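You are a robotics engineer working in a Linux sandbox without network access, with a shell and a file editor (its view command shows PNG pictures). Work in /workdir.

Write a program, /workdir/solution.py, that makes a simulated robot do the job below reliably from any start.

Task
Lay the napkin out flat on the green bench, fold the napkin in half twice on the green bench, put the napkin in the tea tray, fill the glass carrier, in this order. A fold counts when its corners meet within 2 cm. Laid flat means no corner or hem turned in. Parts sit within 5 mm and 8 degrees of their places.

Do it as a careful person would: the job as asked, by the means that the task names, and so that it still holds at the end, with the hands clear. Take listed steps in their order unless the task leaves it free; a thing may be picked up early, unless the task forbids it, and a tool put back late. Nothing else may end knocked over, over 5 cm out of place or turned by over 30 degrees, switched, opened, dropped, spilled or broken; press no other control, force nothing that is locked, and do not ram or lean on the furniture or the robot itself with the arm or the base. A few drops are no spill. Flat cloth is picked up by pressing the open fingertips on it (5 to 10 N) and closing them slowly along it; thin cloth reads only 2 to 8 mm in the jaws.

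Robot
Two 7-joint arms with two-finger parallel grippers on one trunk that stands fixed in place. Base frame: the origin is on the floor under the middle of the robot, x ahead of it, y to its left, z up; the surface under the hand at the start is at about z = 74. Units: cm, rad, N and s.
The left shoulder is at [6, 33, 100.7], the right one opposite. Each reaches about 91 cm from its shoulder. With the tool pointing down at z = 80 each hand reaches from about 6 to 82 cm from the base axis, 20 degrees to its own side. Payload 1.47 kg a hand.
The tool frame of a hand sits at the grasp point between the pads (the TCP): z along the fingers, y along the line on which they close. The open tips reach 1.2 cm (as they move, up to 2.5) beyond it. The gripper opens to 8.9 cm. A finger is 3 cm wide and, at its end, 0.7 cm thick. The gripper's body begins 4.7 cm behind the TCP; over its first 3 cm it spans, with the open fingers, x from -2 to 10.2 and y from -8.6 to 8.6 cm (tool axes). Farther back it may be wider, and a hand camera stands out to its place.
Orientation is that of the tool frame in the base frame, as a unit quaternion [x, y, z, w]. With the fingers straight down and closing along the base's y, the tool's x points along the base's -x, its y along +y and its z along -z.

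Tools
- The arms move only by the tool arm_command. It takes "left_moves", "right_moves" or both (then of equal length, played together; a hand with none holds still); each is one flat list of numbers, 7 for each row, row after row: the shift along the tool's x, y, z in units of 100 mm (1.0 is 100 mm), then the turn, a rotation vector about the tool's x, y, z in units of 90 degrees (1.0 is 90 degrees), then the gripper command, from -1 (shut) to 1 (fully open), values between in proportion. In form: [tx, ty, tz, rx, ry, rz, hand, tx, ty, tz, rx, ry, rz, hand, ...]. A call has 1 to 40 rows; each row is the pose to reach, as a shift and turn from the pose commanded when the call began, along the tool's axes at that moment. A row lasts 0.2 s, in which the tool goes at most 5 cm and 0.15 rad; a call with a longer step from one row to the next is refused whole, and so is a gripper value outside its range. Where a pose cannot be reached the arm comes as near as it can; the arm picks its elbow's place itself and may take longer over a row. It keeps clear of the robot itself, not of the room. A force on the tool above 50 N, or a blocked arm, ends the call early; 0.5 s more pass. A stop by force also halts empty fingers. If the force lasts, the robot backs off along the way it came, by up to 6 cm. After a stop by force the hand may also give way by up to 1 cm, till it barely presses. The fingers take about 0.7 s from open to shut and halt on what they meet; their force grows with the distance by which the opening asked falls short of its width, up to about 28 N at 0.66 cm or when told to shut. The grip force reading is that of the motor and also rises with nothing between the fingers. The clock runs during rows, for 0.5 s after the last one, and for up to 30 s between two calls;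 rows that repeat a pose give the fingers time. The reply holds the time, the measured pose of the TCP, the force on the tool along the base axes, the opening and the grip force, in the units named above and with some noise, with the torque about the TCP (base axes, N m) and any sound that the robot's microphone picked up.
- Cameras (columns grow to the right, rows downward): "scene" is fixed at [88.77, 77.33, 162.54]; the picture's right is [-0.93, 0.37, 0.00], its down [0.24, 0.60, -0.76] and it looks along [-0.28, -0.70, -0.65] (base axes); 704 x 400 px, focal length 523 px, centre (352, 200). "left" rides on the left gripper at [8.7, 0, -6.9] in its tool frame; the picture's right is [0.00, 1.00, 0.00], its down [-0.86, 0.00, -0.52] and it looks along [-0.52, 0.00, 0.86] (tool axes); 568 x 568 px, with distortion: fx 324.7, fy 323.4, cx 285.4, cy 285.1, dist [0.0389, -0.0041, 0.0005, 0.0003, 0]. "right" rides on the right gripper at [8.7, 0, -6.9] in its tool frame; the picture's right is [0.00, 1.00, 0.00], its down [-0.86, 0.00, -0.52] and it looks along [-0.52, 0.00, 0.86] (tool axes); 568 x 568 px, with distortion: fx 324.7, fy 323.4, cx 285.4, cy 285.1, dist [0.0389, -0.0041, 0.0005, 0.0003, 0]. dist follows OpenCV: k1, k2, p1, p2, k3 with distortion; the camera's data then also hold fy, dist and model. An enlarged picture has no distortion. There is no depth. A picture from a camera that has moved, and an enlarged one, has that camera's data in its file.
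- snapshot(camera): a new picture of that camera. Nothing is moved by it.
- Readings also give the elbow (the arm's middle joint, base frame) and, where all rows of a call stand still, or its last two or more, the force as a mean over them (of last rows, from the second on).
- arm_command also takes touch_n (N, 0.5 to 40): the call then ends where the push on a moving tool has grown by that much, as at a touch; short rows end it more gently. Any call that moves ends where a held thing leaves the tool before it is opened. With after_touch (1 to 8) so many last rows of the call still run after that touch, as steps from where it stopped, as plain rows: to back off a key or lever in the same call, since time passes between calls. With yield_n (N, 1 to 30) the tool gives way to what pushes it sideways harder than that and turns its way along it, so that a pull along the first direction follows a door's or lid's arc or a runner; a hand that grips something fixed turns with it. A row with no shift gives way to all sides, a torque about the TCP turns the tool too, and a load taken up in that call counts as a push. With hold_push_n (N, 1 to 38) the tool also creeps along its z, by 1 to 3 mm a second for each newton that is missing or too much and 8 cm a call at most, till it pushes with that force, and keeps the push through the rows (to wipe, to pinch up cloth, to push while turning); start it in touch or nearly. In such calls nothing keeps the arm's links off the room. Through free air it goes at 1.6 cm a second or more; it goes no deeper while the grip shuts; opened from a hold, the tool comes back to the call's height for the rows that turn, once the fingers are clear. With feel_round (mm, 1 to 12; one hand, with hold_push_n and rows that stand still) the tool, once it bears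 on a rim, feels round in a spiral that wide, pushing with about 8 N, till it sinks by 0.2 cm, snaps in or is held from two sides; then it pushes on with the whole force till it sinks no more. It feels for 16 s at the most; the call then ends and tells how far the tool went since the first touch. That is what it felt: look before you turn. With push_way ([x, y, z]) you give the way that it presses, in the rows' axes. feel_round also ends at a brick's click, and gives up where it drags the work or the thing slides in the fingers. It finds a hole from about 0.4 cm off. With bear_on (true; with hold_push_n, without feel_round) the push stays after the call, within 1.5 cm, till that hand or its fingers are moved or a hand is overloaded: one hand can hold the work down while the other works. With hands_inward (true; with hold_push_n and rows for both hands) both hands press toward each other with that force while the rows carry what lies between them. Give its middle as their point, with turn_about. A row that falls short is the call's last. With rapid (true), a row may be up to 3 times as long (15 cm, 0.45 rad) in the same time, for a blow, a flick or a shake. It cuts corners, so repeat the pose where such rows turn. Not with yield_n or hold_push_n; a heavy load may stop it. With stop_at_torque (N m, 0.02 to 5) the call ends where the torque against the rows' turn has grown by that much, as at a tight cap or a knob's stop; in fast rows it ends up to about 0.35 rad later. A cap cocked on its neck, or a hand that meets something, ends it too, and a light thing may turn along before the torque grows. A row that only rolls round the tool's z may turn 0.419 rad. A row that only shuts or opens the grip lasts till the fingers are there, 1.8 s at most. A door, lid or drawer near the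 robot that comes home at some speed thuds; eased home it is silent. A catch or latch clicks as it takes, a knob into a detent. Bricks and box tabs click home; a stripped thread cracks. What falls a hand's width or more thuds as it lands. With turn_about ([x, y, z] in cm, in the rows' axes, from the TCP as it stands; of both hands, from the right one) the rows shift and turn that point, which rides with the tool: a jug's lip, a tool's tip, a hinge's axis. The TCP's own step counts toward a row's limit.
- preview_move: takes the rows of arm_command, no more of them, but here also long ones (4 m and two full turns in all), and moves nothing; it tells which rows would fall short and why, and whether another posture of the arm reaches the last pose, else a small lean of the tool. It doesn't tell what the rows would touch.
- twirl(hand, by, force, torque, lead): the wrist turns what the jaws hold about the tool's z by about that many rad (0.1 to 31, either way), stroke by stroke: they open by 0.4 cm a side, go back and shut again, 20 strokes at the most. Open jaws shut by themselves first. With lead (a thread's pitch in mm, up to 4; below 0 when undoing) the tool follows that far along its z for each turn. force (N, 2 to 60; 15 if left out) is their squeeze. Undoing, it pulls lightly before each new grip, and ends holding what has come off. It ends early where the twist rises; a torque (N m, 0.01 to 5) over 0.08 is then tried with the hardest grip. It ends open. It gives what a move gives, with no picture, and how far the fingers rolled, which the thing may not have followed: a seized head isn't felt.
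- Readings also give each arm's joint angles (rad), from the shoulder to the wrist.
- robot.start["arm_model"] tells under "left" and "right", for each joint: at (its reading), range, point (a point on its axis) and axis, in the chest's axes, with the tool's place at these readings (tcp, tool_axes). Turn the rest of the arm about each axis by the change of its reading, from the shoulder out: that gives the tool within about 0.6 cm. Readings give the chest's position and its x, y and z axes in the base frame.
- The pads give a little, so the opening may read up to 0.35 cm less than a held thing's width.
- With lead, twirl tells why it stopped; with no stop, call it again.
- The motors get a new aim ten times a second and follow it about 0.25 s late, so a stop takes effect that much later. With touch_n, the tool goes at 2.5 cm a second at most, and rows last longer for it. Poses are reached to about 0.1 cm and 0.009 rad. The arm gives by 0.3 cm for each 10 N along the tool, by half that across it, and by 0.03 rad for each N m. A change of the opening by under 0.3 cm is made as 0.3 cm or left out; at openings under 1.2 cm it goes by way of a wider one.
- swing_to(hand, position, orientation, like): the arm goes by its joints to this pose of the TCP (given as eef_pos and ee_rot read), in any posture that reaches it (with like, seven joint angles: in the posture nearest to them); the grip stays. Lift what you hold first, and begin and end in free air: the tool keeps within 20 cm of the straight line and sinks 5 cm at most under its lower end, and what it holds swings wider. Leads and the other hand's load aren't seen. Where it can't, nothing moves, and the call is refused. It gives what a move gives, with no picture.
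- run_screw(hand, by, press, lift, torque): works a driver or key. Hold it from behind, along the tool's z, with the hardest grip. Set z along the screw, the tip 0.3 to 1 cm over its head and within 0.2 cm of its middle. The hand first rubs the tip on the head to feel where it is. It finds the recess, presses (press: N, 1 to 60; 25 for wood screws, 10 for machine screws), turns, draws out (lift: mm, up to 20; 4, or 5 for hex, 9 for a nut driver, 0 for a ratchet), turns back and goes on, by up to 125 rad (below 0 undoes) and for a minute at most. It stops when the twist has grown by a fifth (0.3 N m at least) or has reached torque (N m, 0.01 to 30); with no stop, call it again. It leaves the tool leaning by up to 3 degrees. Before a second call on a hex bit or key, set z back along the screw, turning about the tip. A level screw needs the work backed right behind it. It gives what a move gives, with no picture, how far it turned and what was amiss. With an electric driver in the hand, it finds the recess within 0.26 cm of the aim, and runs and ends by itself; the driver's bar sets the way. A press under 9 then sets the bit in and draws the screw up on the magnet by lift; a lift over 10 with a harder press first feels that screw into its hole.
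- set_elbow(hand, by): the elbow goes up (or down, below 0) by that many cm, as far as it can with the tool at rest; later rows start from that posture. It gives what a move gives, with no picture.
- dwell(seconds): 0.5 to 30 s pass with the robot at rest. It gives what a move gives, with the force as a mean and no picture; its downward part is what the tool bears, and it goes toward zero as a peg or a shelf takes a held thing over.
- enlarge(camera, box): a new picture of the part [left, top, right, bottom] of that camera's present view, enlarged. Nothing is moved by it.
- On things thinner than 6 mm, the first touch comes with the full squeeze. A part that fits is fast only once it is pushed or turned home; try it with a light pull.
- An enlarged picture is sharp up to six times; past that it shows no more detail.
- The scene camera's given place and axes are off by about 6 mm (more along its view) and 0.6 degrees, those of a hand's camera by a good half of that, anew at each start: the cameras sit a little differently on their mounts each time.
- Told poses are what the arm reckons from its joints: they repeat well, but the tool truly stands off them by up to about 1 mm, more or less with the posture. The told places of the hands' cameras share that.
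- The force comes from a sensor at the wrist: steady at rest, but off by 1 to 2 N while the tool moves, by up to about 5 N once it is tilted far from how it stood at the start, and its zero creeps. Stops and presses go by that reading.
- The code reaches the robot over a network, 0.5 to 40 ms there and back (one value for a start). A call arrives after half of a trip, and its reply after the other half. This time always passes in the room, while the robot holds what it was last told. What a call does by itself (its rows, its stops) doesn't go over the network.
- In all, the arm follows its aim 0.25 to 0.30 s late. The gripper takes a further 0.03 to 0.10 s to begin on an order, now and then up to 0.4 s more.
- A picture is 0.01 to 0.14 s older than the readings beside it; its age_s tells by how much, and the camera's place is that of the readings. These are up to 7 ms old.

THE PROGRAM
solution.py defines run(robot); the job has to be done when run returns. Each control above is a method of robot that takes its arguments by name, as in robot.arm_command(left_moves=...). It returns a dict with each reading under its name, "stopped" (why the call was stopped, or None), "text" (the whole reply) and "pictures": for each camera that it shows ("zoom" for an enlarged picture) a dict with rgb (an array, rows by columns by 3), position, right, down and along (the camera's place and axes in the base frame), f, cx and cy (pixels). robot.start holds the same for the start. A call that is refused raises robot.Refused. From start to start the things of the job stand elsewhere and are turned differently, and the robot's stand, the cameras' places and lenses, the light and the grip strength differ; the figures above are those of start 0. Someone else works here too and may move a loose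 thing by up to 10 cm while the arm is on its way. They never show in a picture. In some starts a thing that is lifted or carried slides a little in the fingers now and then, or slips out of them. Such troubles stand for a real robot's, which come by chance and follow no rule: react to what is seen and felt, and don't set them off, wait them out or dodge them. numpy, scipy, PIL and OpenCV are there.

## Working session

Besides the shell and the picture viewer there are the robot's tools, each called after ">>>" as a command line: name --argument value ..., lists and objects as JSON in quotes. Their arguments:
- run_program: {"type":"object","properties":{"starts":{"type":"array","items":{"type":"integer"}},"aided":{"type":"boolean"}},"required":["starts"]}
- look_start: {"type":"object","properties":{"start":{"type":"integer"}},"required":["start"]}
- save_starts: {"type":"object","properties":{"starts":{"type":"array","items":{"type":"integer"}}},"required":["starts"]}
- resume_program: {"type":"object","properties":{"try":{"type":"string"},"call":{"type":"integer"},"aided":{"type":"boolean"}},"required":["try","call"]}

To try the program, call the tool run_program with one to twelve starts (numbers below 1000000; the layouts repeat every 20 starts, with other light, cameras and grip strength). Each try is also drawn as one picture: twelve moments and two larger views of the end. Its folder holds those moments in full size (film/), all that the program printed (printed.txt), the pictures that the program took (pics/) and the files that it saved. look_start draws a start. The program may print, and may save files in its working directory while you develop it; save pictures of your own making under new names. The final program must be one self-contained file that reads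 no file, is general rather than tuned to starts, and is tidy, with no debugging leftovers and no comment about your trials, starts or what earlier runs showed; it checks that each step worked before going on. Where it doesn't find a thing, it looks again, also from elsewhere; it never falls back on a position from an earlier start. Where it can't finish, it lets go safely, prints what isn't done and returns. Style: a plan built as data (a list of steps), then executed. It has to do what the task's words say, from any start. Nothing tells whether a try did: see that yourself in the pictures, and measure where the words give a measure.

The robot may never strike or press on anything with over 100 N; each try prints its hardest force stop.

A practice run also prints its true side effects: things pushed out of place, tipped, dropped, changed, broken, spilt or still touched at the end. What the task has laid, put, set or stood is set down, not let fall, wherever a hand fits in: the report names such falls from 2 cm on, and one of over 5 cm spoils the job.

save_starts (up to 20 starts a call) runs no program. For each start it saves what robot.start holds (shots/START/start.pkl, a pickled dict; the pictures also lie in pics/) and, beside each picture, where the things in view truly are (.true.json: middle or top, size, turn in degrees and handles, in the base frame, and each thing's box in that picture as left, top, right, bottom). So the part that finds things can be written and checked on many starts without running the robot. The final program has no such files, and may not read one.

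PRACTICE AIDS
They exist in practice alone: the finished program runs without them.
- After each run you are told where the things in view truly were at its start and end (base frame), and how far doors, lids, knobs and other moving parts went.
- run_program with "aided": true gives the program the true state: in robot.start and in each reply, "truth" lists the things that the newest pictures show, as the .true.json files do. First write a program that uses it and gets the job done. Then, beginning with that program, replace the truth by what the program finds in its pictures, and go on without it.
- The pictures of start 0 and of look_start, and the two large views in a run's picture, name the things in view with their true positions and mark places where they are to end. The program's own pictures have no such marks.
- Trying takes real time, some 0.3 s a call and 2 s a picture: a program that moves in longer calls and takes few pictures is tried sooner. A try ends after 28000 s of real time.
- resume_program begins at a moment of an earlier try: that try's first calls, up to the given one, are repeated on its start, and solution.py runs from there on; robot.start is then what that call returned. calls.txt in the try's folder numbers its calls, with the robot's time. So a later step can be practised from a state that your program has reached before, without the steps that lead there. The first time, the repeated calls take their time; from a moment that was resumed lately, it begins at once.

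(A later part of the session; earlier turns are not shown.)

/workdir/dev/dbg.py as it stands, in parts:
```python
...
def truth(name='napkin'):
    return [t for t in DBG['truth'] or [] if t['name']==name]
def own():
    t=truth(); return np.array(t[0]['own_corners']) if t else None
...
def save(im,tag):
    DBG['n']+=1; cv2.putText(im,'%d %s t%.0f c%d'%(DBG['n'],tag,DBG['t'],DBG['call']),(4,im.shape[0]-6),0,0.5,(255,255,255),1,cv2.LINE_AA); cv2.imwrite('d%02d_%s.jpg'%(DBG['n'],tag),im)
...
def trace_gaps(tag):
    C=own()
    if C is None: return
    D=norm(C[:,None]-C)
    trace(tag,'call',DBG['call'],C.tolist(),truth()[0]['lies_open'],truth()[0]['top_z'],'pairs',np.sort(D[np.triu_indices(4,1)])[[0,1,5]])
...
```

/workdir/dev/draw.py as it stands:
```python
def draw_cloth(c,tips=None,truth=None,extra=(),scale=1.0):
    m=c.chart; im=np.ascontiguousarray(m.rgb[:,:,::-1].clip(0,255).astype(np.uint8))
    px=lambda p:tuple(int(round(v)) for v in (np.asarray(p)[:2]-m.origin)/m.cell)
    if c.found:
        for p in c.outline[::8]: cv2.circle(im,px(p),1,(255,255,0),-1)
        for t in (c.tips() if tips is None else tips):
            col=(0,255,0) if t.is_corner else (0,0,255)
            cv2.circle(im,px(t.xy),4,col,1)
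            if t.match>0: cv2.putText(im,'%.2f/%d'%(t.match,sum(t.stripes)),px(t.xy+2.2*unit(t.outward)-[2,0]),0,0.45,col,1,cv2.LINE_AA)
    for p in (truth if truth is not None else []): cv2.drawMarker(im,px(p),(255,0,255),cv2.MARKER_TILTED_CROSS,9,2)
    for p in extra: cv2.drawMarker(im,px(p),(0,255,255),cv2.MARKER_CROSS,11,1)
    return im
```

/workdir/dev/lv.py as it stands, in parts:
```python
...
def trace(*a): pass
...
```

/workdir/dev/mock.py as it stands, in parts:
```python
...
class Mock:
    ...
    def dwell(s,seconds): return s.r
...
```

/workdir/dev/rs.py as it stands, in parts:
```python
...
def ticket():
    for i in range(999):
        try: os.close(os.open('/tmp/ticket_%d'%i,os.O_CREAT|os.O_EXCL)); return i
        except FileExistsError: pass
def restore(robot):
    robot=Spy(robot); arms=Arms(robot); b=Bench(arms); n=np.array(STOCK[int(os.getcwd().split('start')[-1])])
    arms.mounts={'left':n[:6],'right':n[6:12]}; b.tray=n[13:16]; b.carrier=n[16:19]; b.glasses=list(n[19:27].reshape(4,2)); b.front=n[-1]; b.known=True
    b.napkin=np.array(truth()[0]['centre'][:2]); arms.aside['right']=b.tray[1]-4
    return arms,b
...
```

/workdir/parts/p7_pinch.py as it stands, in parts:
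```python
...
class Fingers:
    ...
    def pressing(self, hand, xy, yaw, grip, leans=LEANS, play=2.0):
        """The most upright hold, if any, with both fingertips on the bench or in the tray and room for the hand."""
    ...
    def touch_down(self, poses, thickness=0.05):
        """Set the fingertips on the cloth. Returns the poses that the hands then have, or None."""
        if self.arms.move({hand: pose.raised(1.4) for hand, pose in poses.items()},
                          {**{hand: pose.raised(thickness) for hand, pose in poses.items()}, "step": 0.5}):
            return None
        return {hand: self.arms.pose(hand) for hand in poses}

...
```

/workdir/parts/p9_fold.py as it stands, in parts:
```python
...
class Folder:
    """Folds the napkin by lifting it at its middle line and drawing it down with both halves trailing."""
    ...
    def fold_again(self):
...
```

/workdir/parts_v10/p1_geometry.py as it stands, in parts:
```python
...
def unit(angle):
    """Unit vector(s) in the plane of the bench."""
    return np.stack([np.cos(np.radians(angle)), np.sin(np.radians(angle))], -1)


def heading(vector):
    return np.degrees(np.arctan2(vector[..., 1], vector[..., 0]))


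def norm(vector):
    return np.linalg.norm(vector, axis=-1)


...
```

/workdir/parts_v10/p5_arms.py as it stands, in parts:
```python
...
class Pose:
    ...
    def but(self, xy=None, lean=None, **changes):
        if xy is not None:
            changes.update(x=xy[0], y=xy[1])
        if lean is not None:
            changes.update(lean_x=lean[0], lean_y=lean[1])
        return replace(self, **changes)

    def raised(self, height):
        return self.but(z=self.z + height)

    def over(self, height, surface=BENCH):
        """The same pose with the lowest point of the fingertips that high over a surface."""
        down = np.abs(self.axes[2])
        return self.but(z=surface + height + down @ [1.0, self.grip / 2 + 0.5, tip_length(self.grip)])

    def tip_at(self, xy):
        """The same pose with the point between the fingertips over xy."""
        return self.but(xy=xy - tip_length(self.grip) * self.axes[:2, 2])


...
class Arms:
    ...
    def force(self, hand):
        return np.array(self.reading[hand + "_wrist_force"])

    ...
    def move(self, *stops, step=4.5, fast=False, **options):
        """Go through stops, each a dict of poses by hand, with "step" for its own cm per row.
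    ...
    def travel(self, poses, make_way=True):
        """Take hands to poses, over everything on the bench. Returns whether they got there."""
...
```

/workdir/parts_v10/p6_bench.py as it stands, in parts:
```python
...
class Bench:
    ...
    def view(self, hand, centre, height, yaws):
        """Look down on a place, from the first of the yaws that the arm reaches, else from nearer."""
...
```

```bash
cd /workdir && cat parts/pa_glasses.py; cat dev/build.py dev/dbg.py dev/x10.py dev/r10.py dev/short.py dev/h9.py; ls dev
```

```text
# ---------------------------------------------------------------- filling the carrier
GRIP_HEIGHT = GLASS_RIM - 0.6       # height of the TCP when it holds a standing glass
SEAT = 0.4                          # a glass stands this much higher in the carrier
CARRY = GRIP_HEIGHT + 18.0          # at this height the glass is clear of the carrier's handle


class Loader:
    """Stands the glasses in the rings of the carrier."""

    def __init__(self, arms, bench):
        self.arms, self.bench = arms, bench
        self.taken = None           # the hand that has a glass, and its pose where it took it

    def grip_pose(self, hand, xy, lean, opening, posts, liked):
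        """The cheapest pose round a glass at xy, with its price; it is inf if there is none."""
        best = (np.inf, None)
        for yaw in bearing(hand, xy) + np.arange(30, 331, 6):
            pose = Pose(*xy, GRIP_HEIGHT + abs(lean) / 18, yaw, *(lean * unit(yaw)), opening)
            if within_reach(hand, pose) and within_reach(hand, pose.but(z=pose.z + 6)):
                room = clearance(pose.but(z=pose.z + SEAT), posts)
                price = 3 * max(0.0, 1.2 - room) + abs(yaw - liked) / 200 + norm(xy - SHOULDER[hand][:2]) / 50
                if room > 0.15 and price < best[0]:
                    best = (price, pose)
        return best

    def choose(self):
        """The hand, glass and ring for the next move, and the poses at the glass and at the ring."""
        bench, rings = self.bench, ring_places(self.bench.carrier)
        ring = max(set(range(4)) - bench.filled, key=lambda ring: rings[ring][0])
        for lean, hand in itertools.product((0, -6, 6, -12, 12, -18, 18, -24, 24), HANDS):
            price, place = self.grip_pose(hand, rings[ring], lean, 6.3, bench.posts(), 180)
            if place is not None:
                price, pick, glass = min(((*self.grip_pose(hand, glass, lean, 7.2, bench.posts(glass), place.yaw),
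                                           glass) for glass in bench.glasses), key=lambda entry: entry[0])
                if pick is not None:
                    return hand, glass, ring, pick, place
        raise Failure("no glass and ring are both in reach")

    def load_glass(self):
        hand, glass, ring, pick, place = self.choose()
        trace("glass", hand, glass, ring, pick.numbers, place.numbers)  # DBG
        self.take(hand, glass, pick)
        self.stand(hand, ring, place)

    def make_room(self):
        """Set the carrier or a glass farther off if it leaves the napkin no room to lie flat."""
        bench = self.bench
        for _ in range(4):
            centre, turn = bench.free_spot()
            rooms = [square_distance(places, centre, turn, NAPKIN / 2).min() - FLOOR_RADIUS
                     for places in (ring_places(bench.carrier), *bench.glasses)]
            trace("rooms", rooms)  # DBG
            if min(rooms) > 0.3:
                return
            if np.argmin(rooms) == 0:
                self.shift_carrier(centre)
            else:
                self.shift_glass(bench.glasses[np.argmin(rooms) - 1])

    def shift_carrier(self, centre):
        """Lift the carrier by its handle, set it down farther from a place and look where it stands."""
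        arms, bench, carrier = self.arms, self.bench, self.bench.carrier
        glasses, rings = np.reshape(bench.glasses, (-1, 2)), ring_places(carrier)
        shift = max(8 * unit(np.arange(30, 121, 10)), key=lambda shift: 0.2 * shift[1]
                    + min(11.0, norm(rings[:, None] + shift - glasses).min(initial=11.0)))
        pose = Pose(*carrier[:2], HANDLE_TOP - 0.3, 90 + wrap(carrier[2], 90), grip=6.0)
        if not arms.travel({"left": pose.raised(8)}) or self.lower("left", pose, 4) > 0.4:
            raise Moved("the hand did not get round the carrier's handle")
        pose = pose.but(grip=0.0)
        arms.move({"left": pose})
        trace("   handle", arms.width("left"), shift)  # DBG
        if arms.holds("left"):
            goal = pose.but(xy=pose.xy + shift)
            arms.move({"left": pose.raised(0.6)}, {"left": goal.raised(0.6)}, {"left": goal.raised(-0.1)},
                      step=0.5, touch_n=8)
        self.release("left")
        seen = find_carrier(bench.view("left", carrier[:2] + shift, 28, [150, 90]), carrier[:2] + shift, 20)
        trace("   carrier", seen)  # DBG
        if seen is None:
            raise Moved("the carrier is not where it was set down")
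        bench.note_carrier(seen)

    def shift_glass(self, glass):
        """Stand a glass on the nearest free place beyond the others."""
        arms, bench = self.arms, self.bench
        posts = bench.posts(glass)
        places = [place for shift in itertools.product(range(-12, 13, 3), range(8, 40, 3))
                  if (place := glass + shift)[0] > max(32.0, bench.front + 6)
                  and (norm(posts[:, :2] - place) - posts[:, 2]).min() > 8]
        price, pose = self.grip_pose("left", glass, 0, 7.2, posts, 90)
        if pose is None or not places:
            raise Failure("a glass stands in the napkin's way")
        goal = pose.but(xy=min(places, key=lambda place: norm(place - glass)), z=pose.z - 0.5, grip=0.0)
        self.take("left", glass, pose)
        if not arms.travel({"left": self.over("left", goal)}) or self.lower("left", goal, 3) > 2.8:
            raise Failure("a glass could not be set aside")
        self.check_grip("left")
        self.release("left")
        bench.glasses.append(goal.xy)

    def over(self, hand, pose):
        return leant_to_reach(hand, pose.but(z=CARRY))

    def lower(self, hand, pose, touch):
        """Go straight down to a pose till something is felt. Returns how far above it the hand stopped."""
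        self.arms.move({hand: pose.but(z=pose.z + 6)}, {hand: pose}, step=1.0, touch_n=touch)
        return self.arms.pose(hand).z - pose.z

    def rise(self, hand):
        pose = self.arms.pose(hand)
        self.arms.move({hand: pose.but(z=max(pose.z, GRIP_HEIGHT + 6))}, {hand: self.over(hand, pose)}, step=2.5)

    def take(self, hand, glass, pose):
        """Look at a glass with the hand turned as it will grip it, so that the camera's errors cancel; lift it."""
        arms, bench = self.arms, self.bench
        seen = find_glasses(bench.view(hand, glass, 30, [pose.yaw, 180]), glass, 8)
        trace("   seen", seen)  # DBG
        if not any(norm(place - glass) < 1.2 for place in seen):
            raise Moved("a glass is no longer where it stood")
        pose = pose.but(xy=min(seen, key=lambda place: norm(place - glass)))
        if not arms.travel({hand: self.over(hand, pose)}) or self.lower(hand, pose, 4) > 0.4:
            raise Failure("the hand did not get round the glass")
        arms.move({hand: pose.but(grip=0.0)})
        self.taken = hand, pose
        trace("   gripped", arms.width(hand), arms.pose(hand).z)  # DBG
        if not 4.7 < arms.width(hand) < 5.9:
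            raise Failure("the glass was not gripped")
        bench.glasses = [other for other in bench.glasses if other is not glass]
        self.rise(hand)

    def check_grip(self, hand):
        trace("   carrying", self.arms.width(hand), self.arms.force(hand))  # DBG
        if self.arms.width(hand) < 4.5:
            raise Failure("a glass slipped from the fingers")

    def stand(self, hand, ring, pose):
        """Lower the glass into a ring till it stands on the carrier's floor, and let it go."""
        arms, bench = self.arms, self.bench
        self.check_grip(hand)
        carrier = find_carrier(bench.view(hand, bench.carrier[:2], 35, [pose.yaw, 180]), bench.carrier[:2], 20)
        trace("   carrier", carrier)  # DBG
        if carrier is None or not bench.note_carrier(carrier):
            raise Moved("the carrier is no longer where it stood")
        pose = pose.but(xy=ring_places(bench.carrier)[ring], z=pose.z + SEAT - 0.6, grip=0.0)
        if not arms.travel({hand: self.over(hand, pose)}):
            raise Failure("the hand did not get over the carrier")
        short = self.lower(hand, pose, 3)
        trace("   lowered", short, arms.force(hand), arms.pose(hand).xy - pose.xy)  # DBG
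        self.check_grip(hand)
        if short > 2.8:
            raise Failure("a glass did not go into its ring")
        self.release(hand)
        bench.filled.add(ring)

    def release(self, hand):
        self.arms.move({hand: self.arms.pose(hand).but(grip=6.3), "rows": 3})
        self.taken = None
        self.rise(hand)

    def give_up(self):
        """Stand a glass that is still held back where it came from."""
        if self.taken:
            hand, pose = self.taken
            if self.arms.holds(hand) and self.arms.pose(hand).z > pose.z + 0.5:
                self.rise(hand)
                pose = pose.but(z=pose.z - 0.5, grip=0.0)
                self.arms.travel({hand: self.over(hand, pose)})
                self.lower(hand, pose, 3)
            self.release(hand)


import sys,glob,re
# build.py final | build.py dev [extra.py]
src=''.join(open(f).read() for f in sorted(glob.glob('/workdir/parts/p*.py')))
if sys.argv[1]=='final':
    src='\n'.join(l for l in src.split('\n') if not l.endswith('# DBG')).rstrip()+'\n'
else:
    src+=open('/workdir/dev/draw.py').read()+open('/workdir/dev/dbg.py').read()+''.join(open(f).read() for f in sys.argv[2:])
compile(src,'s','exec'); open('/workdir/solution.py','w').write(src); print(len(src.split('\n')),'lines')
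import time as _time, pickle as _pickle
np.set_printoptions(precision=2,suppress=True,linewidth=220)
_T0=_time.time(); DBG={'n':0,'robot':None,'truth':None,'t':0,'call':0}
def trace(*a):
    import re
    line=' '.join(['%.0f'%DBG['t']]+[str(v) for v in a])
    line=re.sub(r'np.float\d+\(([^)]*)\)',r'\1',line).replace('array(','').replace('])',']').replace("'",'')
    line=re.sub(r'(\d\.\d\d)\d+',r'\1',re.sub(r' +',' ',line)).replace('[ ','[').replace(' ,',',').replace(' ]',']')
    with open('log.txt','a') as f: print(line,file=f)
def truth(name='napkin'):
    return [t for t in DBG['truth'] or [] if t['name']==name]
def own():
    t=truth(); return np.array(t[0]['own_corners']) if t else None
def trace_move(arms,goal):
    r=arms.reading; DBG['t']=r['time_s']
    odd=[l[:200] for l in r['text'].split('\n') if 'short' in l or 'sound' in l]
    with open('moves.txt','a') as f:
        print(DBG['call'],'%.1f'%r['time_s'],'real %.0f'%(_time.time()-_T0),*[f"{h[0]} {arms.pose(h).numbers[:6].round(1)} w{arms.width(h)} F{r[h+'_wrist_force']} J{np.degrees(r[h+'_joint angles']).round().astype(int)}" for h in goal],r['stopped'] or '',*odd,file=f)
    if odd or r['stopped'] and not ('as was asked' in r['stopped'] and min(g.z for g in goal.values())>100): trace('   !!',(r['stopped'] or '')[:90],*odd,*[g.numbers for g in goal.values()])
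def trace_truth(tag):
    t=truth()
    if t: trace(tag,'call',DBG['call'],'truth',t[0]['own_corners'],t[0]['lies_open'],t[0]['top_z'])
def save(im,tag):
    DBG['n']+=1; cv2.putText(im,'%d %s t%.0f c%d'%(DBG['n'],tag,DBG['t'],DBG['call']),(4,im.shape[0]-6),0,0.5,(255,255,255),1,cv2.LINE_AA); cv2.imwrite('d%02d_%s.jpg'%(DBG['n'],tag),im)
def trace_cloth(c,tag='top',extra=()):
    save(draw_cloth(c,truth=own(),extra=extra),tag)
    if tag=='top': trace_truth('   seen area %.0f whole %s'%(c.area,c.found and c.whole))
class Spy:
    def __init__(s,robot): s._r=robot; s.Refused=robot.Refused; s.start=robot.start; DBG['truth']=robot.start.get('truth'); DBG['t']=robot.start.get('time_s',0)
    def __getattr__(s,k):
        def call(**kw):
            DBG['call']+=1
            o=getattr(s._r,k)(**kw)
            if o.get('truth'):
                names={t['name'] for t in o['truth']}
                for t in o['truth']:
                    old=[u for u in DBG.setdefault('seen',[]) if u['name']==t['name']]
                    if t['name']!='napkin' and 'centre' in t and not any(norm(np.subtract(u['centre'],t['centre']))<0.7 for u in old):
                        if len(old)>=(4 if 'glass' == t['name'][-5:] else 1) and t['centre'][2]<81: trace('   MOVED',t['name'],t['centre'],t.get('tilt'),'call',DBG['call'])
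                        DBG['seen'].append(t)
                DBG['truth']=o['truth']+[t for t in DBG['truth'] or [] if t['name'] not in names]
            return o
        return call
def trace_gaps(tag):
    C=own()
    if C is None: return
    D=norm(C[:,None]-C)
    trace(tag,'call',DBG['call'],C.tolist(),truth()[0]['lies_open'],truth()[0]['top_z'],'pairs',np.sort(D[np.triu_indices(4,1)])[[0,1,5]])
def trace_fold(tag,c,way):
    trace_gaps(tag); trace('   frame',*c.frame(way),'area %.3f'%(c.area/NAPKIN**2),'mid',[t['centre'] for t in truth()])
    save(draw_cloth(Cloth(Map(c.chart.view,c.centre,20 if tag=='fold1' else 14,c.chart.z,cell=0.08 if tag=='fold1' else 0.056)),tips=[],truth=own()),tag)
def dump_views(tag,cloths,way):
    DBG['v']=DBG.get('v',0)+1
    _pickle.dump(dict(tag=tag,way=way,t=DBG['t'],own=own(),truth=truth(),views=[({**c.chart.view.picture,'rgb':cv2.imencode('.png',c.chart.view.picture['rgb'])[1]},c.chart.view.place,c.chart.view.axes,c.centre,c.chart.z) for c in cloths]),open('views%02d_%s.pkl'%(DBG['v'],tag),'wb'))
import os,random
EXP=dict(tries=9,until=560,shift1=0.0,shift2=0.0,hem2=1.0,push2=10,aside3=1.5,skew=0.6)
def run(robot):
    v=int(os.getcwd().split('start')[-1]); robot=Spy(robot); rnd=random.Random(v)
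    arms=Arms(robot); bench=Bench(arms); S=Spreader(arms,bench); F=Folder(arms,bench); L=Loader(arms,bench); fails=0
    while fails<8 and DBG['t']<EXP['until']:
        try:
            if not bench.known: bench.survey()
            EXP.update(hem2=rnd.choice([0.8,1.4]),push2=rnd.choice([8,10]),aside3=rnd.choice([1.0,2.5])); trace('EXP',EXP)
            L.make_room(); S.lay_flat(); trace('DONE lay_flat'); trace('FLAT',0,own().tolist())
            F.fold_once(); trace('CHECK',F.check_strip())
            F.fold_again(); trace('CHECK',F.check_square())
            C=own()
            if norm(C[:,None]-C).max()<4:
                F.put_in_tray(); trace('CHECK',F.check_in_tray())
                dump_views('tray',bench.see_both_ways(30,TRAY_FLOOR+0.6),F.way)
            else: dump_views('stack',bench.see_both_ways(32,BENCH+0.6),F.way)
            if DBG['t']>EXP['until']-130: break
        except Failure as e:
            trace('FAIL',e); fails+=1; L.give_up(); S.fingers.give_up(); S.held={}
            if isinstance(e,Moved): bench.known=False
EXP=dict(tries=9,until=1e9,shift1=0.0,shift2=0.2,skew2=0,hem2=1.2,push2=9,aside3=1.5,skew=0.6,taut=-0.05,trail2=0,asym=0,free2=0.3,near=1.8,open2=8.9,extra=0.0,dir2=-1)
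def run(robot):
    arms,b=restore(robot); F=Folder(arms,b); F.way=180
    EXP.update([{},{'dir2':1},{'open2':6.8}][ticket()]); trace('VARIANT',EXP)
    arms.withdraw=lambda:None
    trace_gaps('fold1'); F.fold_again(); trace_gaps('fold2')
import sys,re
run=sys.argv[1]
for s in sys.argv[2].split(','):
    out=[]
    for l in open(f'/workdir/runs/{run}_start{s}/log.txt'):
        t=l.split()[0]; w=l.split()
        if ' seen area' in l: out.append('['+(l.split(']] ')[-1].split()[0] if ']]' in l else '?')+']')
        elif ' holds ' in l: out.append('h%.0f/%s/%s'%(float(w[2]),w[3].split('.')[0],w[4][0]))
        elif 'lifted' in l: out.append(l.split('lifted ')[1].strip().replace(' ','').replace('0.','.')[1:-1])
        elif 'taut' in l: out.append('t%.0f'%float(w[2]))
        elif ' kite ' in l: out.append('K')
        elif w[1] in('fold1','fold2','tray') and 'pairs' in l: out.append(w[1].upper()+l.split('pairs')[1].strip())
        elif ' weave ' in l: out.append('W%.1f'%max(map(float,re.findall(r'\d+\.\d*',l.split('corners')[1]))))
        elif '!!' in l and 'changed by as much' not in l: out.append('!!('+l.split('!!')[1].strip()[:70]+')')
        elif 'DONE lay' in l or 'FAIL' in l or 'refused' in l or 'no route' in l: out.append('<'+l.strip()[:70]+'>')
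    print(s+':',' '.join(out))
import sys,re,glob,numpy as np
np.set_printoptions(precision=1,suppress=True,linewidth=200,floatmode='fixed',sign=' ')
def C(l): return np.array(eval(re.search(r'\[\[.*?\]\]',l).group(0)))
U=lambda a:np.array([np.cos(np.radians(a)),np.sin(np.radians(a))])
for pat in sys.argv[1:]:
  for f in sorted(glob.glob('/workdir/runs/'+pat+'/log.txt')):
    L=open(f).read().split('\n'); strip=None; st={}
    for i,l in enumerate(L):
        w=l.split()
        if len(w)<2: continue
        if w[1] in('VARIANT',): print(f.split('/')[-2],l)
        if w[1]=='fold1': strip=C(l); st={}
        if w[1]=="sides": turn=float(w[-1])
        if strip is None: continue
        if w[1]=='hung' and w[2]=='way': way=float(w[3]); st['hung']=C(l)
        if w[1] in('gathered','shut','landed') and '[[' in l and w[1] not in st: st[w[1]]=C(l); st['w'+w[1]]=l.split('call')[0].split(w[1])[1]
        if w[1]=='fold2' and 'hung' in st:
            F=C(l); u=U(way); ax=U(turn+180)
            s=strip[:,:2]@u; B=np.argsort(s)[2:]; T=np.argsort(s)[:2]
            # in = nearer to the bench in the strip
            key=lambda k:(strip[k,2]+st['gathered'][k,2]+st['shut'][k,2])
            Bi,Bo=sorted(B,key=key); Ti=[k for k in T if (k-Bi)%2==1][0]; To=[k for k in T if k!=Ti][0]
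            o=[Bo,Bi,Ti,To]; c=lambda v:v-v.mean()
            print(f.split('/')[-2][:12].ljust(12),o,'strip out',np.array([s[Bi]-s[Bo],s[To]-s[Ti]]),'x',c(strip[o,:2]@ax),'| hung',c(-st['hung'][o,2]),'x',c(st['hung'][o,:2]@ax),'| end',c(-F[o,:2]@u),'x',c(F[o,:2]@ax),l.split()[-1],st['wshut'])
a8.py
a9.py
b8.py
build.py
c8.py
chain.py
dbg.py
draw.py
e1.py
e2.py
e3.py
e4.py
e5.py
e6.py
e7.py
ed.py
f9.py
g9.py
h9.py
last.sh
load.py
lv.py
mkrs.py
mm.py
mock.py
mont.py
opt.py
opt2.py
pick.py
pick2.py
r0.py
r1.py
r10.py
r2.py
r3.py
r4.py
r4lib.py
r5.py
r6.py
r7.py
r8.py
r9.py
room.py
rs.py
sheet.py
short.py
ss.py
stock.py
t1.py
t10.py
t11.py
t2.py
t3.py
t4.py
t5.py
t6.py
t7.py
t8.py
t9.py
u1.py
vx.py
x1.py
x10.py
x2.py
x3.py
x4.py
x5.py
x6.py
x7.py
x8.py
x9.py
xl.py
xlib.py
xm.py
```

```bash
cd /workdir && python3 dev/h9.py '05[0-9]_*' '06*' | cut -c1-230; ls runs | tail -40
```

```text
050_start69 221 VARIANT 180 8.9 10 (1.5, -3.0) -9
051_start69 221 VARIANT 180 8.9 10 (1.5, -2.5) -9
052_start69 221 VARIANT 180 8.9 7 (2.5, -3.5) -9
053_start100 [np.int64(0), np.int64(1), np.int64(2), np.int64(3)] strip out [-0.6  0.3] x [-0.1  0.1  0.1 -0.0] | hung [ 0.9 -0.5 -0.5  0.0] x [ 0.6  0.4 -0.5 -0.5] | end [ 0.8 -1.1 -0.1  0.4] x [ 0.6  0.5 -0.6 -0.5] 1.9]  [0.32, 
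053_start81  [np.int64(1), np.int64(0), np.int64(3), np.int64(2)] strip out [ 0.9  0.0] x [-0.1 -0.1  0.1  0.2] | hung [-0.8  1.2  0.0 -0.5] x [ 0.2 -0.1 -0.2  0.2] | end [-1.6  1.2  0.2  0.1] x [ 1.1  0.1 -0.4 -0.7] 3.]  [0.32, 0
053_start81  [np.int64(2), np.int64(1), np.int64(0), np.int64(3)] strip out [-0.3  0.8] x [ 0.1  0.1 -0.2 -0.0] | hung [-1.4  0.9  0.8 -0.4] x [ 3.4 -1.3 -3.5  1.4] | end [-3.3  0.2  4.0 -0.8] x [ 3.5 -1.5 -3.8  1.8] 10.31]  [0.72
053_start82  [np.int64(1), np.int64(0), np.int64(3), np.int64(2)] strip out [ 0.2 -0.0] x [ 0.8 -1.9  0.1  1.0] | hung [-0.4  0.5  0.3 -0.3] x [ 0.8 -2.4 -0.2  1.7] | end [-3.2 -1.1  2.1  2.2] x [ 1.7 -0.0 -1.4 -0.3] 6.1]  [0.34, 
053_start84  [np.int64(1), np.int64(2), np.int64(3), np.int64(0)] strip out [-0.1 -0.6] x [-2.0  0.3  1.1  0.6] | hung [ 1.0 -1.1 -0.8  1.0] x [-2.9  2.9  2.1 -2.2] | end [-3.6 -2.2 -0.9  6.6] x [-3.6  4.1  3.8 -4.3] 12.18]  [0.92
053_start86  [np.int64(2), np.int64(3), np.int64(0), np.int64(1)] strip out [-0.4 -0.4] x [-0.2  0.1  0.5 -0.4] | hung [ 0.6 -0.4 -0.3  0.2] x [-0.1 -0.7  0.8  0.0] | end [-1.3 -1.6  1.3  1.5] x [-0.0 -0.0  0.4 -0.3] 3.11]  [0.45,
053_start94  [np.int64(1), np.int64(0), np.int64(3), np.int64(2)] strip out [ 0.1  0.7] x [ 0.1 -0.3 -0.3  0.5] | hung [-0.4  1.0  0.0 -0.6] x [ 0.4 -0.0 -0.6  0.3] | end [-0.6  1.2 -0.2 -0.6] x [ 1.0  0.2 -1.1 -0.2] 2.17]  [0.68,
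053_start95  [np.int64(2), np.int64(1), np.int64(0), np.int64(3)] strip out [-0.3  0.8] x [-0.2 -0.3  0.3  0.1] | hung [ 0.1  0.1  0.1 -0.4] x [-0.7 -1.1  1.4  0.3] | end [-1.0 -0.6  1.0  0.6] x [-0.4 -2.3  1.8  0.9] 4.32]  [0.99,
053_start97  [np.int64(1), np.int64(0), np.int64(3), np.int64(2)] strip out [ 0.5  0.0] x [-0.1 -0.1 -0.1  0.3] | hung [-0.6  1.2 -0.3 -0.4] x [ 0.4  0.7 -1.0 -0.2] | end [-1.4  1.2  0.1  0.2] x [ 0.8  0.7 -1.0 -0.4] 2.61]  [0.33,
053_start97  [np.int64(2), np.int64(1), np.int64(0), np.int64(3)] strip out [ 0.0  0.7] x [ 0.1  0.1 -0.0 -0.2] | hung [ 0.2  0.5  0.3 -1.0] x [-0.2 -0.5  0.5  0.3] | end [-0.9  0.0  0.9  0.0] x [ 0.1 -0.4  0.4 -0.1] 1.84]  [0.33,
053_start99  [np.int64(1), np.int64(2), np.int64(3), np.int64(0)] strip out [-0.7  0.4] x [-1.6  1.0  0.4  0.3] | hung [ 1.6 -0.4 -0.6 -0.6] x [-2.9  0.3  0.2  2.4] | end [-0.6 -0.9  0.9  0.7] x [-5.5  1.2  2.2  2.1] 7.85]  [1.15,
054_start97  [np.int64(1), np.int64(0), np.int64(3), np.int64(2)] strip out [ 0.5  0.0] x [-0.1 -0.1 -0.1  0.3] | hung [-0.5  1.2 -0.1 -0.4] x [ 0.6  0.2 -0.9  0.2] | end [-1.5  1.1  0.1  0.2] x [ 0.8  0.3 -0.9 -0.3] 2.65]  [0.37,
055_start95  [np.int64(2), np.int64(1), np.int64(0), np.int64(3)] strip out [-0.3  0.8] x [-0.2 -0.3  0.3  0.1] | hung [ 0.1  0.0  0.1 -0.2] x [-0.5 -1.0  1.2  0.3] | end [-0.8 -0.0  0.5  0.3] x [-0.5 -1.2  1.2  0.5] 2.41]  [0.35,
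056_start97 147 VARIANT {tries: 9, until: 1000000000.0, shift1: 0.0, shift2: 0.2, hem2: 1.1, push2: 10, aside3: 1.5, skew: 0.6, taut: 0.2, trail2: 45, asym: 1}
056_start97  [np.int64(1), np.int64(0), np.int64(3), np.int64(2)] strip out [ 0.5  0.0] x [-0.1 -0.1 -0.1  0.3] | hung [-0.9  1.2  0.1 -0.3] x [ 0.3  0.5 -0.8  0.0] | end [-2.3  1.4  0.5  0.4] x [ 1.4  0.1 -1.1 -0.3] 3.92]  [0.67,
057_start95 275 VARIANT {tries: 9, until: 1000000000.0, shift1: 0.0, shift2: 0.2, hem2: 1.1, push2: 10, aside3: 1.5, skew: 0.6, taut: 0.2, trail2: 45, asym: 1}
057_start95  [np.int64(2), np.int64(1), np.int64(0), np.int64(3)] strip out [-0.3  0.8] x [-0.2 -0.3  0.3  0.1] | hung [-0.0  0.2  0.3 -0.5] x [-0.9 -1.7  1.3  1.2] | end [-1.2  0.1  0.7  0.4] x [-0.5 -1.7  1.6  0.6] 3.38]  [1.03,
058_start97 147 VARIANT {tries: 9, until: 1000000000.0, shift1: 0.0, shift2: 0.2, hem2: 1.1, push2: 10, aside3: 1.5, skew: 0.6, taut: 0.2, trail2: 45, asym: 1, free2: 0.9}
058_start97  [np.int64(1), np.int64(0), np.int64(3), np.int64(2)] strip out [ 0.5  0.0] x [-0.1 -0.1 -0.1  0.3] | hung [-0.6  1.2 -0.1 -0.4] x [ 0.3 -0.3 -0.3  0.3] | end [-1.0  1.3 -0.1 -0.4] x [ 1.3  0.1 -1.0 -0.4] 2.59]  [0.37,
059_start95 275 VARIANT {tries: 9, until: 1000000000.0, shift1: 0.0, shift2: 0.2, hem2: 1.1, push2: 10, aside3: 1.5, skew: 0.6, taut: 0.2, trail2: 45, asym: 1, free2: 0.9}
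059_start95  [np.int64(2), np.int64(1), np.int64(0), np.int64(3)] strip out [-0.3  0.8] x [-0.2 -0.2  0.3  0.1] | hung [-0.4 -0.5  1.5 -0.4] x [-0.6 -1.2  1.0  0.9] | end [-0.6 -0.1  1.2 -0.5] x [-0.7 -1.3  1.0  1.1] 2.74]  [0.92,
060_start97 147 VARIANT {tries: 9, until: 1000000000.0, shift1: 0.0, shift2: -0.1, skew2: 0, hem2: 1.2, push2: 9, aside3: 1.5, skew: 0.6, taut: 0.1, trail2: 45, asym: 0, free2: 0.5, near: 1.8, open2: 6.8}
037_start69
038_start69
039_start69
040_start69
041_start69
042_start69
043_start69
044_start69
045_start69
046_start69
047_start69
048_start69
049_start69
050_start69
051_start69
052_start69
053_start100
053_start81
053_start82
053_start84
053_start86
053_start87
053_start88
053_start91
053_start94
053_start95
053_start97
053_start99
054_start97
055_start95
056_start97
057_start95
058_start97
059_start95
060_start97
061_start95
062_start97
063_start97
064_start95
065_start97Traceback (most recent call last):
  File "/workdir/dev/h9.py", line 13, in <module>
    if w[1]=="sides": turn=float(w[-1])
                           ~~~~~^^^^^^^
ValueError: could not convert string to float: '-30.19]'
```

```bash
cd /workdir && python3 dev/short.py 053 82,84,86,87,88,91,94,95,97,99,100,81 | cut -c1-1500; cat dev/rs.py | cut -c1-300; cat dev/mkrs.py
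```

```text
82: [0.17] h31/None/a .19 K [0.56] h24/184/a K [0.51] h24/184/a .23 t28 [0.71] h7/184/h .19 t36 [0.58] [0.58] h26/4/a .19,.0 [0.55] h29/4/a K [0.35] h27/184/a K [0.35] h31/4/a [0.35] h26/4/a .19,.42 t32 [0.54] h7/184/h .19 t27 K [0.29] h28/4/a .8 t26 [0.59] h25/4/a .19 t24 [0.61] h24/4/a [0.61] h26/184/a .23,.19 t35 [0.58] h5/184/h .15 t34 [0.6] h7/4/h .19,.19 t26 [0.93] [0.96] W0.9 [0.97] W1.0 <427 DONE lay_flat> .19,.19 [0.5] [0.5] FOLD1[0.99 2.77 33.4] [0.25] FOLD2[1.12 2.87 6.1]
84: [0.17] h31/None/a .2 K [0.42] h26/174/a K [0.52] h24/174/a .65 t26 [0.85] h13/174/h [0.88] [0.95] W1.6 h5/-6/h .16,.16 t29 [0.98] [0.99] W0.8 [0.99] W0.8 <229 DONE lay_flat> .2,.2 [0.52] [0.52] FOLD1[0.73 2.3 34.11] [0.32] FOLD2[1.31 7.72 12.18] [0.32] h27/-6/a .0,.32 [0.28] h33/-6/a K [0.37] h25/174/a K [0.36] h24/174/a .07 [0.27] h25/-6/a .29 t30 [0.53] h25/174/a .2,.32 t30 [0.55] h22/174/a .32 t33 [0.58] h23/174/a .4 t30 [0.53] h17/174/h [0.54] h26/174/a .2,.29 t25 [0.52] h4/174/h .16 t28 [0.52] h11/-6/h .24,.24 t25 [0.92] <584 FAIL the napkin did not come to lie flat>
86: [0.17] h31/None/a .2 K [0.53] h26/180/a K [0.45] h25/180/a .65 t26 [0.77] h10/0/h [0.78] h5/0/h .2,.15 t29 [0.79] h4/180/h .15,.2 t26 [0.91] [0.92] [0.92] h3/180/h .15,.2 t26 [0.94] [0.93] [0.93] h5/180/h .15,.25 t28 [0.93] [0.91] [0.91] h3/0/h .2,.25 t24 [0.92] [0.98] W1.2 h1/180/h .15,.2 t28 [0.97] [1.0] W1.1 h3/180/h .15,.15 t29 [0.97] [0.99] W0.7 [0.98] W0.6 <467 DONE lay_flat> .2,.2 [0.51] [0.51] FOLD1[0.5 1.4 33.8] [0.26] FOLD2[0.3 1.08 3.11] [0.21] TRAY[0.61 1. 3.85]
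87: [0.17] h31/None/a .2 K [0.41] h14/180/h [0.44] h9/180/h .16,.24 t30 [0.77] h0/0/h .2,.2 t26 [0.98] [0.99] W1.1 h3/0/h .2,.16 t28 [0.97] [0.97] W2.8 h8/180/h .2,.16 t31 [0.97] [0.98] W1.7 h10/0/h .2,.2 t26 [0.95] [0.97] W2.2 h13/0/h .2,.2 t26 [0.96] [0.98] W1.9 h13/0/h .16,.2 t27 [0.95] [0.96] W3.0 h16/0/h .2,.2 t26 [0.96] [0.97] W1.8 h18/0/h .2,.2 t26 [0.96] [0.96] W1.8 h19/0/h .16,.16 t26 [0.96] <570 FAIL the napkin did not come to lie flat>
88: [0.17] h31/None/a .18 K [0.56] h7/180/h .15 t28 [0.96] [0.97] W2.6 h8/180/h .18,.15 t28 [0.97] [1.0] W1.3 h-1/0/h .22,.22 t26 [0.98] [1.0] W1.1 h6/0/h .22,.18 t26 [0.99] [0.99] W1.2 h7/180/h .22,.18 t29 [0.98] [1.0] W1.2 h5/0/h .18,.22 t26 [0.98] [1.0] W1.2 h7/0/h .15,.22 t27 [0.98] [1.0] W1.3 h8/0/h .18,.18 t26 [1.0] [1.0] W1.2 h8/180/h .18,.18 t29 [0.97] [0.98] W1.2 <575 FAIL the napkin did not come to lie flat>
91: <47 FAIL the tray, the carrier or the glasses were not found> <108 FAIL the tray, the carrier or the glasses were not found> <162 FAIL the tray, the carrier or the glasses were not found> <222 FAIL the tray, the carrier or the glasses were not found> <270 FAIL the tray, the carrier or the glasses were not found> <328 FAIL the tray, the carrier or the glasses were not found> <376 FAIL the tray, the carrier or the glasses were not found> <433 FAIL the tray, the carrier or the glasses were not found>
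94: [0.17] h47/None/a .2 K [0.4] h31/180/a K [0.43] h26/0/a .15 t42 [0.41] h7/180/h .15 t28 [0.87] h5/0/h .24,.2 t29 [0.96] [0.99] W1.2 h3/0/h .2,.2 t26 [0.98] [1.0] W0.8 [0.98] W0.7 <291 DONE lay_flat> .2,.2 [0.5] [0.5] FOLD1[0.42 1.14 33.51] [0.26] FOLD2[1.06 1.44 2.17] [0.23] TRAY[0.73 1.12 1.84] [0.23] h30/None/a .15 K [0.33] h29/180/a K [0.38] h12/0/h [0.39] h7/0/h .0,.2 [0.37] h10/0/h .0 [0.37] h13/0/h .0 [0.37] h9/0/h !!(stopped in row 4 (left hand): the arm was blocked (forearm on somethin) .0 [0.37] h12/0/h !!(stopped in row 3 (left hand): the arm was blocked; the commanded pose ) 3.17 [0.37] h16/0/h .0 [0.37] h15/0/h !!(stopped in row 3 (left hand): the arm was blocked; the commanded pose ) 3.17 [0.37] h18/0/h !!(stopped in row 3 (left hand): the arm was blocked; the commanded pose ) 3.23 [0.37] h19/0/h .0 [0.37] h21/0/h !!(stopped in row 3 (left hand): the arm was blocked (forearm on somethin) .0 [0.37] h22/0/h .0 [0.37] <570 FAIL the napkin did not come to lie flat>
95: [0.17] h30/None/a .24 K [0.52] h25/180/a K [0.4] h24/0/a .15 t41 [0.38] h7/180/h !!(left hand out of reach, approached as far as the arm can: row 7 (row 7) !!(left hand out of reach, approached as far as the arm can: row 1 (row 1) [0.38] h10/180/h !!(left hand out of reach, approached as far as the arm can: row 6 (row 6) !!(left hand out of reach, approached as far as the arm can: row 1 (row 1) [0.38] h13/180/h !!(left hand out of reach, approached as far as the arm can: row 7 (row 7) !!(left hand out of reach, approached as far as the arm can: row 1 (row 1) [0.38] h16/180/h !!(left hand out of reach, approached as far as the arm can: row 6 (row 6) !!(left hand out of reach, approached as far as the arm can: row 1 (row 1) [0.38] h19/180/h !!(left hand out of reach, approached as far as the arm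 can: row 7 (row 7) !!(left hand out of reach, approached as far as the arm can: row 1 (row 1) [0.38] h22/180/h !!(left hand out of reach, approached as far as the arm can: row 7 (row 7) !!(left hand out of reach, approached as far as the arm can: row 1 (row 1) [0.38] h25/0/a .24 t36 [0.46] h7/180/h .15 t30 [0.98] [1.0] W0.7 [1.0] W0.6 <238 DONE lay_flat> .2,.2 [0.52] [0.52] FOLD1[0.59 0.83 34.1] [0.28] FOLD2[0.99 1.94 4.32] [0.28] h32/None/a .2 K [0.36] h23/180/a K [0.25] h23/180/a !!(stopped in row 2 (left hand): the held thing left the tool; the comman) .0 [0.25] h24/0/a .2 t34 [0.62] h22/0/a .29 t31 [0.61] h23/0/a .29 t30 [0.6] h23/0/a [0.61] h44/None/a .79 K [0.31] h27/180/a K [
97: [0.17] h30/None/a .18 K [0.44] h6/0/h .18 t26 [0.97] [0.99] W0.5 [0.98] W0.6 <113 DONE lay_flat> .18,.18 [0.5] [0.5] FOLD1[0.41 0.51 34.] [0.27] FOLD2[0.62 1.5 2.61] [0.25] TRAY[0.71 1.22 2.71] [0.25] h31/None/a .3 K [0.24] K [0.21] [0.25] h31/None/a .18 K [0.34] h7/180/h .3 !!(stopped in row 1 (left hand): the held thing left the tool; the comman) K [0.35] h8/0/h .15 t29 [0.49] h24/180/a .37,.15 t32 [0.52] h7/0/h .0 [0.5] h11/0/h .18 t28 [0.95] [0.99] W0.9 h2/0/h .0,.22 [0.93] h7/0/h .22 t26 [0.96] [0.97] W0.8 [0.99] W0.8 <517 DONE lay_flat> .18,.18 [0.51] [0.51] FOLD1[0.1 0.73 33.61] [0.26] FOLD2[0.36 1.02 1.84] [0.19] [0.19] TRAY[0.36 0.45 1.22]
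99: [0.17] h31/None/a .16 K [0.61] h26/180/a K [0.53] h6/180/h .16 t29 [0.99] [1.0] W0.7 [1.0] W0.6 <119 DONE lay_flat> .19,.19 [0.52] [0.52] FOLD1[0.46 2.7 34.36] !!(left hand out of reach, approached as far as the arm can: row 3 (row 3) !!(left hand out of reach, approached as far as the arm can: row 1 (row 1) !!(left hand out of reach, approached as far as the arm can: row 1 (row 1) !!(left hand out of reach, approached as far as the arm can: row 1 (row 1) !!(left hand out of reach, approached as far as the arm can: row 1 (row 1) !!(left hand out of reach, approached as far as the arm can: row 1 (row 1) [0.29] FOLD2[0.3 1.85 7.85] [0.29] h10/0/h .19,.45 t19 [0.47] h26/180/a .35,.32 t28 [0.7] h26/180/a .35 t27 [0.71] h26/180/a .35 t28 [0.62] h26/180/a .38 t26 [0.57] h25/180/a [0.58] h7/0/h .16,.16 t28 [0.84] h5/180/h .19,.19 t28 [0.87] [0.89] h6/0/h .83,.26 t25 [0.89] [0.9] h4/180/h !!(stopped in row 2 (right hand): the held thing left the tool; the comma) .19,.0 [0.85] h7/0/h .06 [0.68] h8/180/h .19 t28 [0.93] [0.95] W4.3 <574 FAIL the napkin did not come to lie flat>
100: [0.17] h31/None/a .24 K [0.48] h25/182/a K [0.46] h7/2/h .21 t26 [0.99] [1.0] W0.6 <140 DONE lay_flat> .21,.21 [0.51] [0.51] FOLD1[0.32 0.63 34.01] [0.26] FOLD2[0.51 1.17 1.9] [0.21] TRAY[1.16 1.68 2.51] [0.21] h30/None/a .0 !!(stopped in row 1 (right hand): the held thing left the tool; the comma) [0.21] h31/None/a .21 K [0.18] K [0.24] h14/2/h .21 [0.26] h30/None/a .17 K [0.45] h28/182/a .21 t27 [0.75] h15/2/h [0.78] h6/2/h .17,.0 [0.72] h10/2/h .21 t21 [0.88] [0.94] W2.2 h2/2/h .17,.21 t26 [0.96] [1.0] W1.0 h3/182/h .17,.17 t31 K [0.38] h26/182/a K [0.39] h23/182/a .24 t28 [0.92] <581 FAIL the napkin did not come to lie flat>
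81: [0.17] h31/None/a .2 K [0.5] h5/6/h .2 t26 [0.97] [0.99] W0.6 [0.99] [0.99] W0.9 <134 DONE lay_flat> .2,.2 [0.51] [0.51] FOLD1[0.14 0.93 34.06] [0.27] FOLD2[0.33 1.17 3.] [0.26] TRAY[0.84 0.93 2.14] [0.26] h30/None/a .16 K [0.31] h25/6/a K [0.31] h24/6/a .2 t39 [0.64] h24/6/a !!(stopped in row 2 (left hand): the held thing left the tool; the comman) .0 [0.64] h11/6/h .16 t25 [0.63] h9/186/h .2,.16 K [0.34] h27/186/a K [0.42] h25/186/a .2 t38 [0.56] h8/6/h .2 t30 [0.98] [0.98] W0.5 [0.98] W0.5 <465 DONE lay_flat> .2,.2 [0.51] [0.51] FOLD1[0.32 0.91 34.21] [0.32] FOLD2[3.07 3.37 10.31]
STOCK={97: [0.07, -0.21, -0.06, -0.01, -0.43, -0.1, -0.42, -0.08, -0.15, -0.24, 0.05, 0.19, 0.15, 47.51, -45.61, -23.4, 53.46, 12.0, -2.58, 40.22, 7.7, 31.73, 8.64, 41.56, 20.05, 31.43, 19.63, 23.93], 81: [0.42, -0.1, -0.3, 0.14, 0.29, 0.17, 0.35, 0.03, 0.49, -0.22, -0.14, -0.03, 0.03, 53.49, -45.44

import os
def ticket():
    for i in range(999):
        try: os.close(os.open('/tmp/ticket_%d'%i,os.O_CREAT|os.O_EXCL)); return i
        except FileExistsError: pass
def restore(robot):
    robot=Spy(robot); arms=Arms(robot); b=Bench(arms); n=np.array(STOCK[int(os.getcwd().split('start')[-1])])
    arms.mounts={'left':n[:6],'right':n[6:12]}; b.tray=n[13:16]; b.carrier=n[16:19]; b.glasses=list(n[19:27].reshape(4,2)); b.front=n[-1]; b.known=True
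    b.napkin=np.array(truth()[0]['centre'][:2]); arms.aside['right']=b.tray[1]-4
    return arms,b
def shot(arms,hand,tag):
    save(np.ascontiguousarray(arms.look(hand).picture['rgb'][...,::-1]),'s_'+tag)
def zoom(arms,tag,at,half=60):
    c=View(arms.robot.snapshot(camera='scene')['pictures']['scene']).pixels(at).astype(int)
    im=arms.robot.enlarge(camera='scene',box=[int(v) for v in (c[0]-half,c[1]-half,c[0]+half,c[1]+half)])['pictures']['zoom']['rgb']
    save(np.ascontiguousarray(im[...,::-1]),'s_'+tag)
# mkrs.py RUN_startS ... : writes dev/rs.py with the bench state of those runs
import sys,re
out={}
for name in sys.argv[1:]:
    L=[l for l in open(f'/workdir/runs/{name}/log.txt') if ' stock ' in l][-1]
    n=[float(v) for v in re.findall(r'-?\d+\.?\d*',L.split('stock')[1])]
    out[int(name.split('start')[1])]=n
open('/workdir/dev/rs.py','w').write('STOCK=%r\n'%out+'''
import os
def ticket():
    for i in range(999):
        try: os.close(os.open('/tmp/ticket_%d'%i,os.O_CREAT|os.O_EXCL)); return i
        except FileExistsError: pass
def restore(robot):
    robot=Spy(robot); arms=Arms(robot); b=Bench(arms); n=np.array(STOCK[int(os.getcwd().split('start')[-1])])
    arms.mounts={'left':n[:6],'right':n[6:12]}; b.tray=n[13:16]; b.carrier=n[16:19]; b.glasses=list(n[19:27].reshape(4,2)); b.front=n[-1]; b.known=True
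    b.napkin=np.array(truth()[0]['centre'][:2]); arms.aside['right']=b.tray[1]-4
    return arms,b
def shot(arms,hand,tag):
    save(np.ascontiguousarray(arms.look(hand).picture['rgb'][...,::-1]),'s_'+tag)
def zoom(arms,tag,at,half=60):
    c=View(arms.robot.snapshot(camera='scene')['pictures']['scene']).pixels(at).astype(int)
    im=arms.robot.enlarge(camera='scene',box=[int(v) for v in (c[0]-half,c[1]-half,c[0]+half,c[1]+half)])['pictures']['zoom']['rgb']
    save(np.ascontiguousarray(im[...,::-1]),'s_'+tag)
''')
```

```bash
cd /workdir && cat > dev/r11.py <<'EOF'
EXP=dict(tries=9,until=1e9,shift1=0.0,shift2=0.5,skew2=0,hem2=1.2,push2=9,aside3=1.5,skew=0.6,taut=-0.05,trail2=35,asym=0,free2=0.3,near=1.8,open2=8.9,extra=0.0,dir2=1)
def rel(tag,way):
    C=own(); A=unit(way+np.array([180,90])); L=C[:,:2]@A.T
    trace(tag,'call',DBG['call'],'len',L[:,0]-L[:,0].min(),'side',L[:,1]-L[:,1].min(),'z',C[:,2]-74,'max %.2f'%norm(C[:,None]-C).max(),truth()[0]['lies_open'],truth()[0]['top_z'])
def close(arms,b,tag):
    c=own()[:,:2].mean(0); v=b.view('right',c,20,[arms.pose('right').yaw,180])
    save(np.ascontiguousarray(v.picture['rgb'][...,::-1]),'s_'+tag)
def push(arms,F,start,end,force):
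    way=heading(end-start)
    holds=[h for h in (F.fingers.pressing('right',start,way+t,0.0) for t in (90,270)) if h]
    pose=min(holds,key=lambda h:h.cost+abs(h.pose.yaw-180)/100).pose
    arms.travel({'right':pose.over(4)}); down=F.fingers.touch_down({'right':pose})
    arms.move({**down,'rows':3},{'right':down['right'].tip_at(end),'step':0.5},hold_push_n=force)
    rel('   pushed %s'%arms.force('right'),F.way)
    arms.move({'right':arms.pose('right').but(xy=arms.pose('right').xy-0.2*unit(way)).raised(3)},step=1.0)
    arms.reading=arms.robot.dwell(seconds=1.0); rel('   left',F.way)
def run(robot):
    arms,b=restore(robot); F=Folder(arms,b); F.way=180
    kind=['edge','press'][ticket()%2]; trace('VARIANT',kind,EXP)
    trace_gaps('fold1'); F.fold_again(); trace_gaps('fold2'); rel('folded',F.way); close(arms,b,'folded')
    A=unit(F.way+np.array([180,90]))
    for k in (0,1):
        L=own()[:,:2]@A.T; lo,hi=L.min(0),L.max(0)
        if hi[k]-lo[k]<0.9: continue
        s=np.zeros(2); s[1-k]=L[L[:,k].argmax(),1-k]-1.0; e=s.copy()
        if kind=='edge': s[k]=hi[k]+1.5; e[k]=lo[k]+0.7+0.2
        else: s[k]=hi[k]-0.8+0.7; e[k]=lo[k]+0.7-0.3
        push(arms,F,s@A,e@A,2.5); close(arms,b,'pushed%d'%k)
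EOF
python3 dev/build.py dev dev/rs.py dev/r11.py; rm -f /tmp/ticket_*
```

```text
2041 lines
```

>>> resume_program --try "053_start97" --call 90 --aided true

```text
start 97: the program ran to its end; ended at 211 s after 40 calls; force stops 0; side effects: none; picture: runs/066_start97/film.png
truly, at the start (base frame, cm): napkin middle [47.0, -15.0, 76.1], its own corners [[48.4, -13.5, 74.1], [37.5, -20.2, 74.6], [41.4, -12.5, 75.2], [48.2, -17.6, 78.9]], 17% lying open; green bench top [64.8, -14.8, 74.0], turned -90.0 degrees; tea tray top [47.5, -45.7, 74.4], turned -113.0 degrees; glass carrier middle [53.5, 11.9, 80.7], turned -92.0 degrees; chai glass middle [32.0, 8.5, 78.0], turned -93.0 degrees; chai glass middle [31.6, 19.5, 78.0], turned -90.0 degrees; chai glass middle [40.4, 7.6, 78.0], turned -89.0 degrees; chai glass middle [41.7, 19.9, 78.0], turned -86.0 degrees; tea tray middle [47.5, -45.7, 75.1], turned -113.0 degrees
truly, at the end (base frame, cm): napkin middle [41.1, -16.4, 74.3], its own corners [[49.4, -6.8, 74.1], [49.7, -8.7, 74.1], [49.1, -9.5, 74.4], [48.4, -9.1, 74.5]], 28% lying open; green bench top [64.8, -14.8, 74.0], turned -90.0 degrees; tea tray top [47.5, -45.7, 74.4], turned -113.0 degrees; glass carrier middle [53.5, 11.9, 80.7], turned -92.0 degrees; chai glass middle [32.0, 8.5, 78.0], turned -93.0 degrees; chai glass middle [31.6, 19.5, 78.0], turned -90.0 degrees; chai glass middle [40.4, 7.6, 78.0], turned -89.0 degrees; chai glass middle [41.7, 19.9, 78.0], turned -86.0 degrees; tea tray middle [47.5, -45.7, 75.1], turned -113.0 degrees
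```

>>> resume_program --try "053_start97" --call 90 --aided true

```text
start 97: the program ran to its end; ended at 210 s after 40 calls; force stops 0; side effects: none; picture: runs/067_start97/film.png
truly, at the start (base frame, cm): napkin middle [47.0, -15.0, 76.1], its own corners [[48.4, -13.5, 74.1], [37.5, -20.2, 74.6], [41.4, -12.5, 75.2], [48.2, -17.6, 78.9]], 17% lying open; green bench top [64.8, -14.8, 74.0], turned -90.0 degrees; tea tray top [47.5, -45.7, 74.4], turned -113.0 degrees; glass carrier middle [53.5, 11.9, 80.7], turned -92.0 degrees; chai glass middle [32.0, 8.5, 78.0], turned -93.0 degrees; chai glass middle [31.6, 19.5, 78.0], turned -90.0 degrees; chai glass middle [40.4, 7.6, 78.0], turned -89.0 degrees; chai glass middle [41.7, 19.9, 78.0], turned -86.0 degrees; tea tray middle [47.5, -45.7, 75.1], turned -113.0 degrees
truly, at the end (base frame, cm): napkin middle [40.6, -16.1, 74.3], its own corners [[47.3, -6.2, 74.1], [48.1, -8.3, 74.1], [49.9, -9.0, 74.2], [48.4, -8.2, 74.1]], 28% lying open; green bench top [64.8, -14.8, 74.0], turned -90.0 degrees; tea tray top [47.5, -45.7, 74.4], turned -113.0 degrees; glass carrier middle [53.5, 11.9, 80.7], turned -92.0 degrees; chai glass middle [32.0, 8.5, 78.0], turned -93.0 degrees; chai glass middle [31.6, 19.5, 78.0], turned -90.0 degrees; chai glass middle [40.4, 7.6, 78.0], turned -89.0 degrees; chai glass middle [41.7, 19.9, 78.0], turned -86.0 degrees; tea tray middle [47.5, -45.7, 75.1], turned -113.0 degrees
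```

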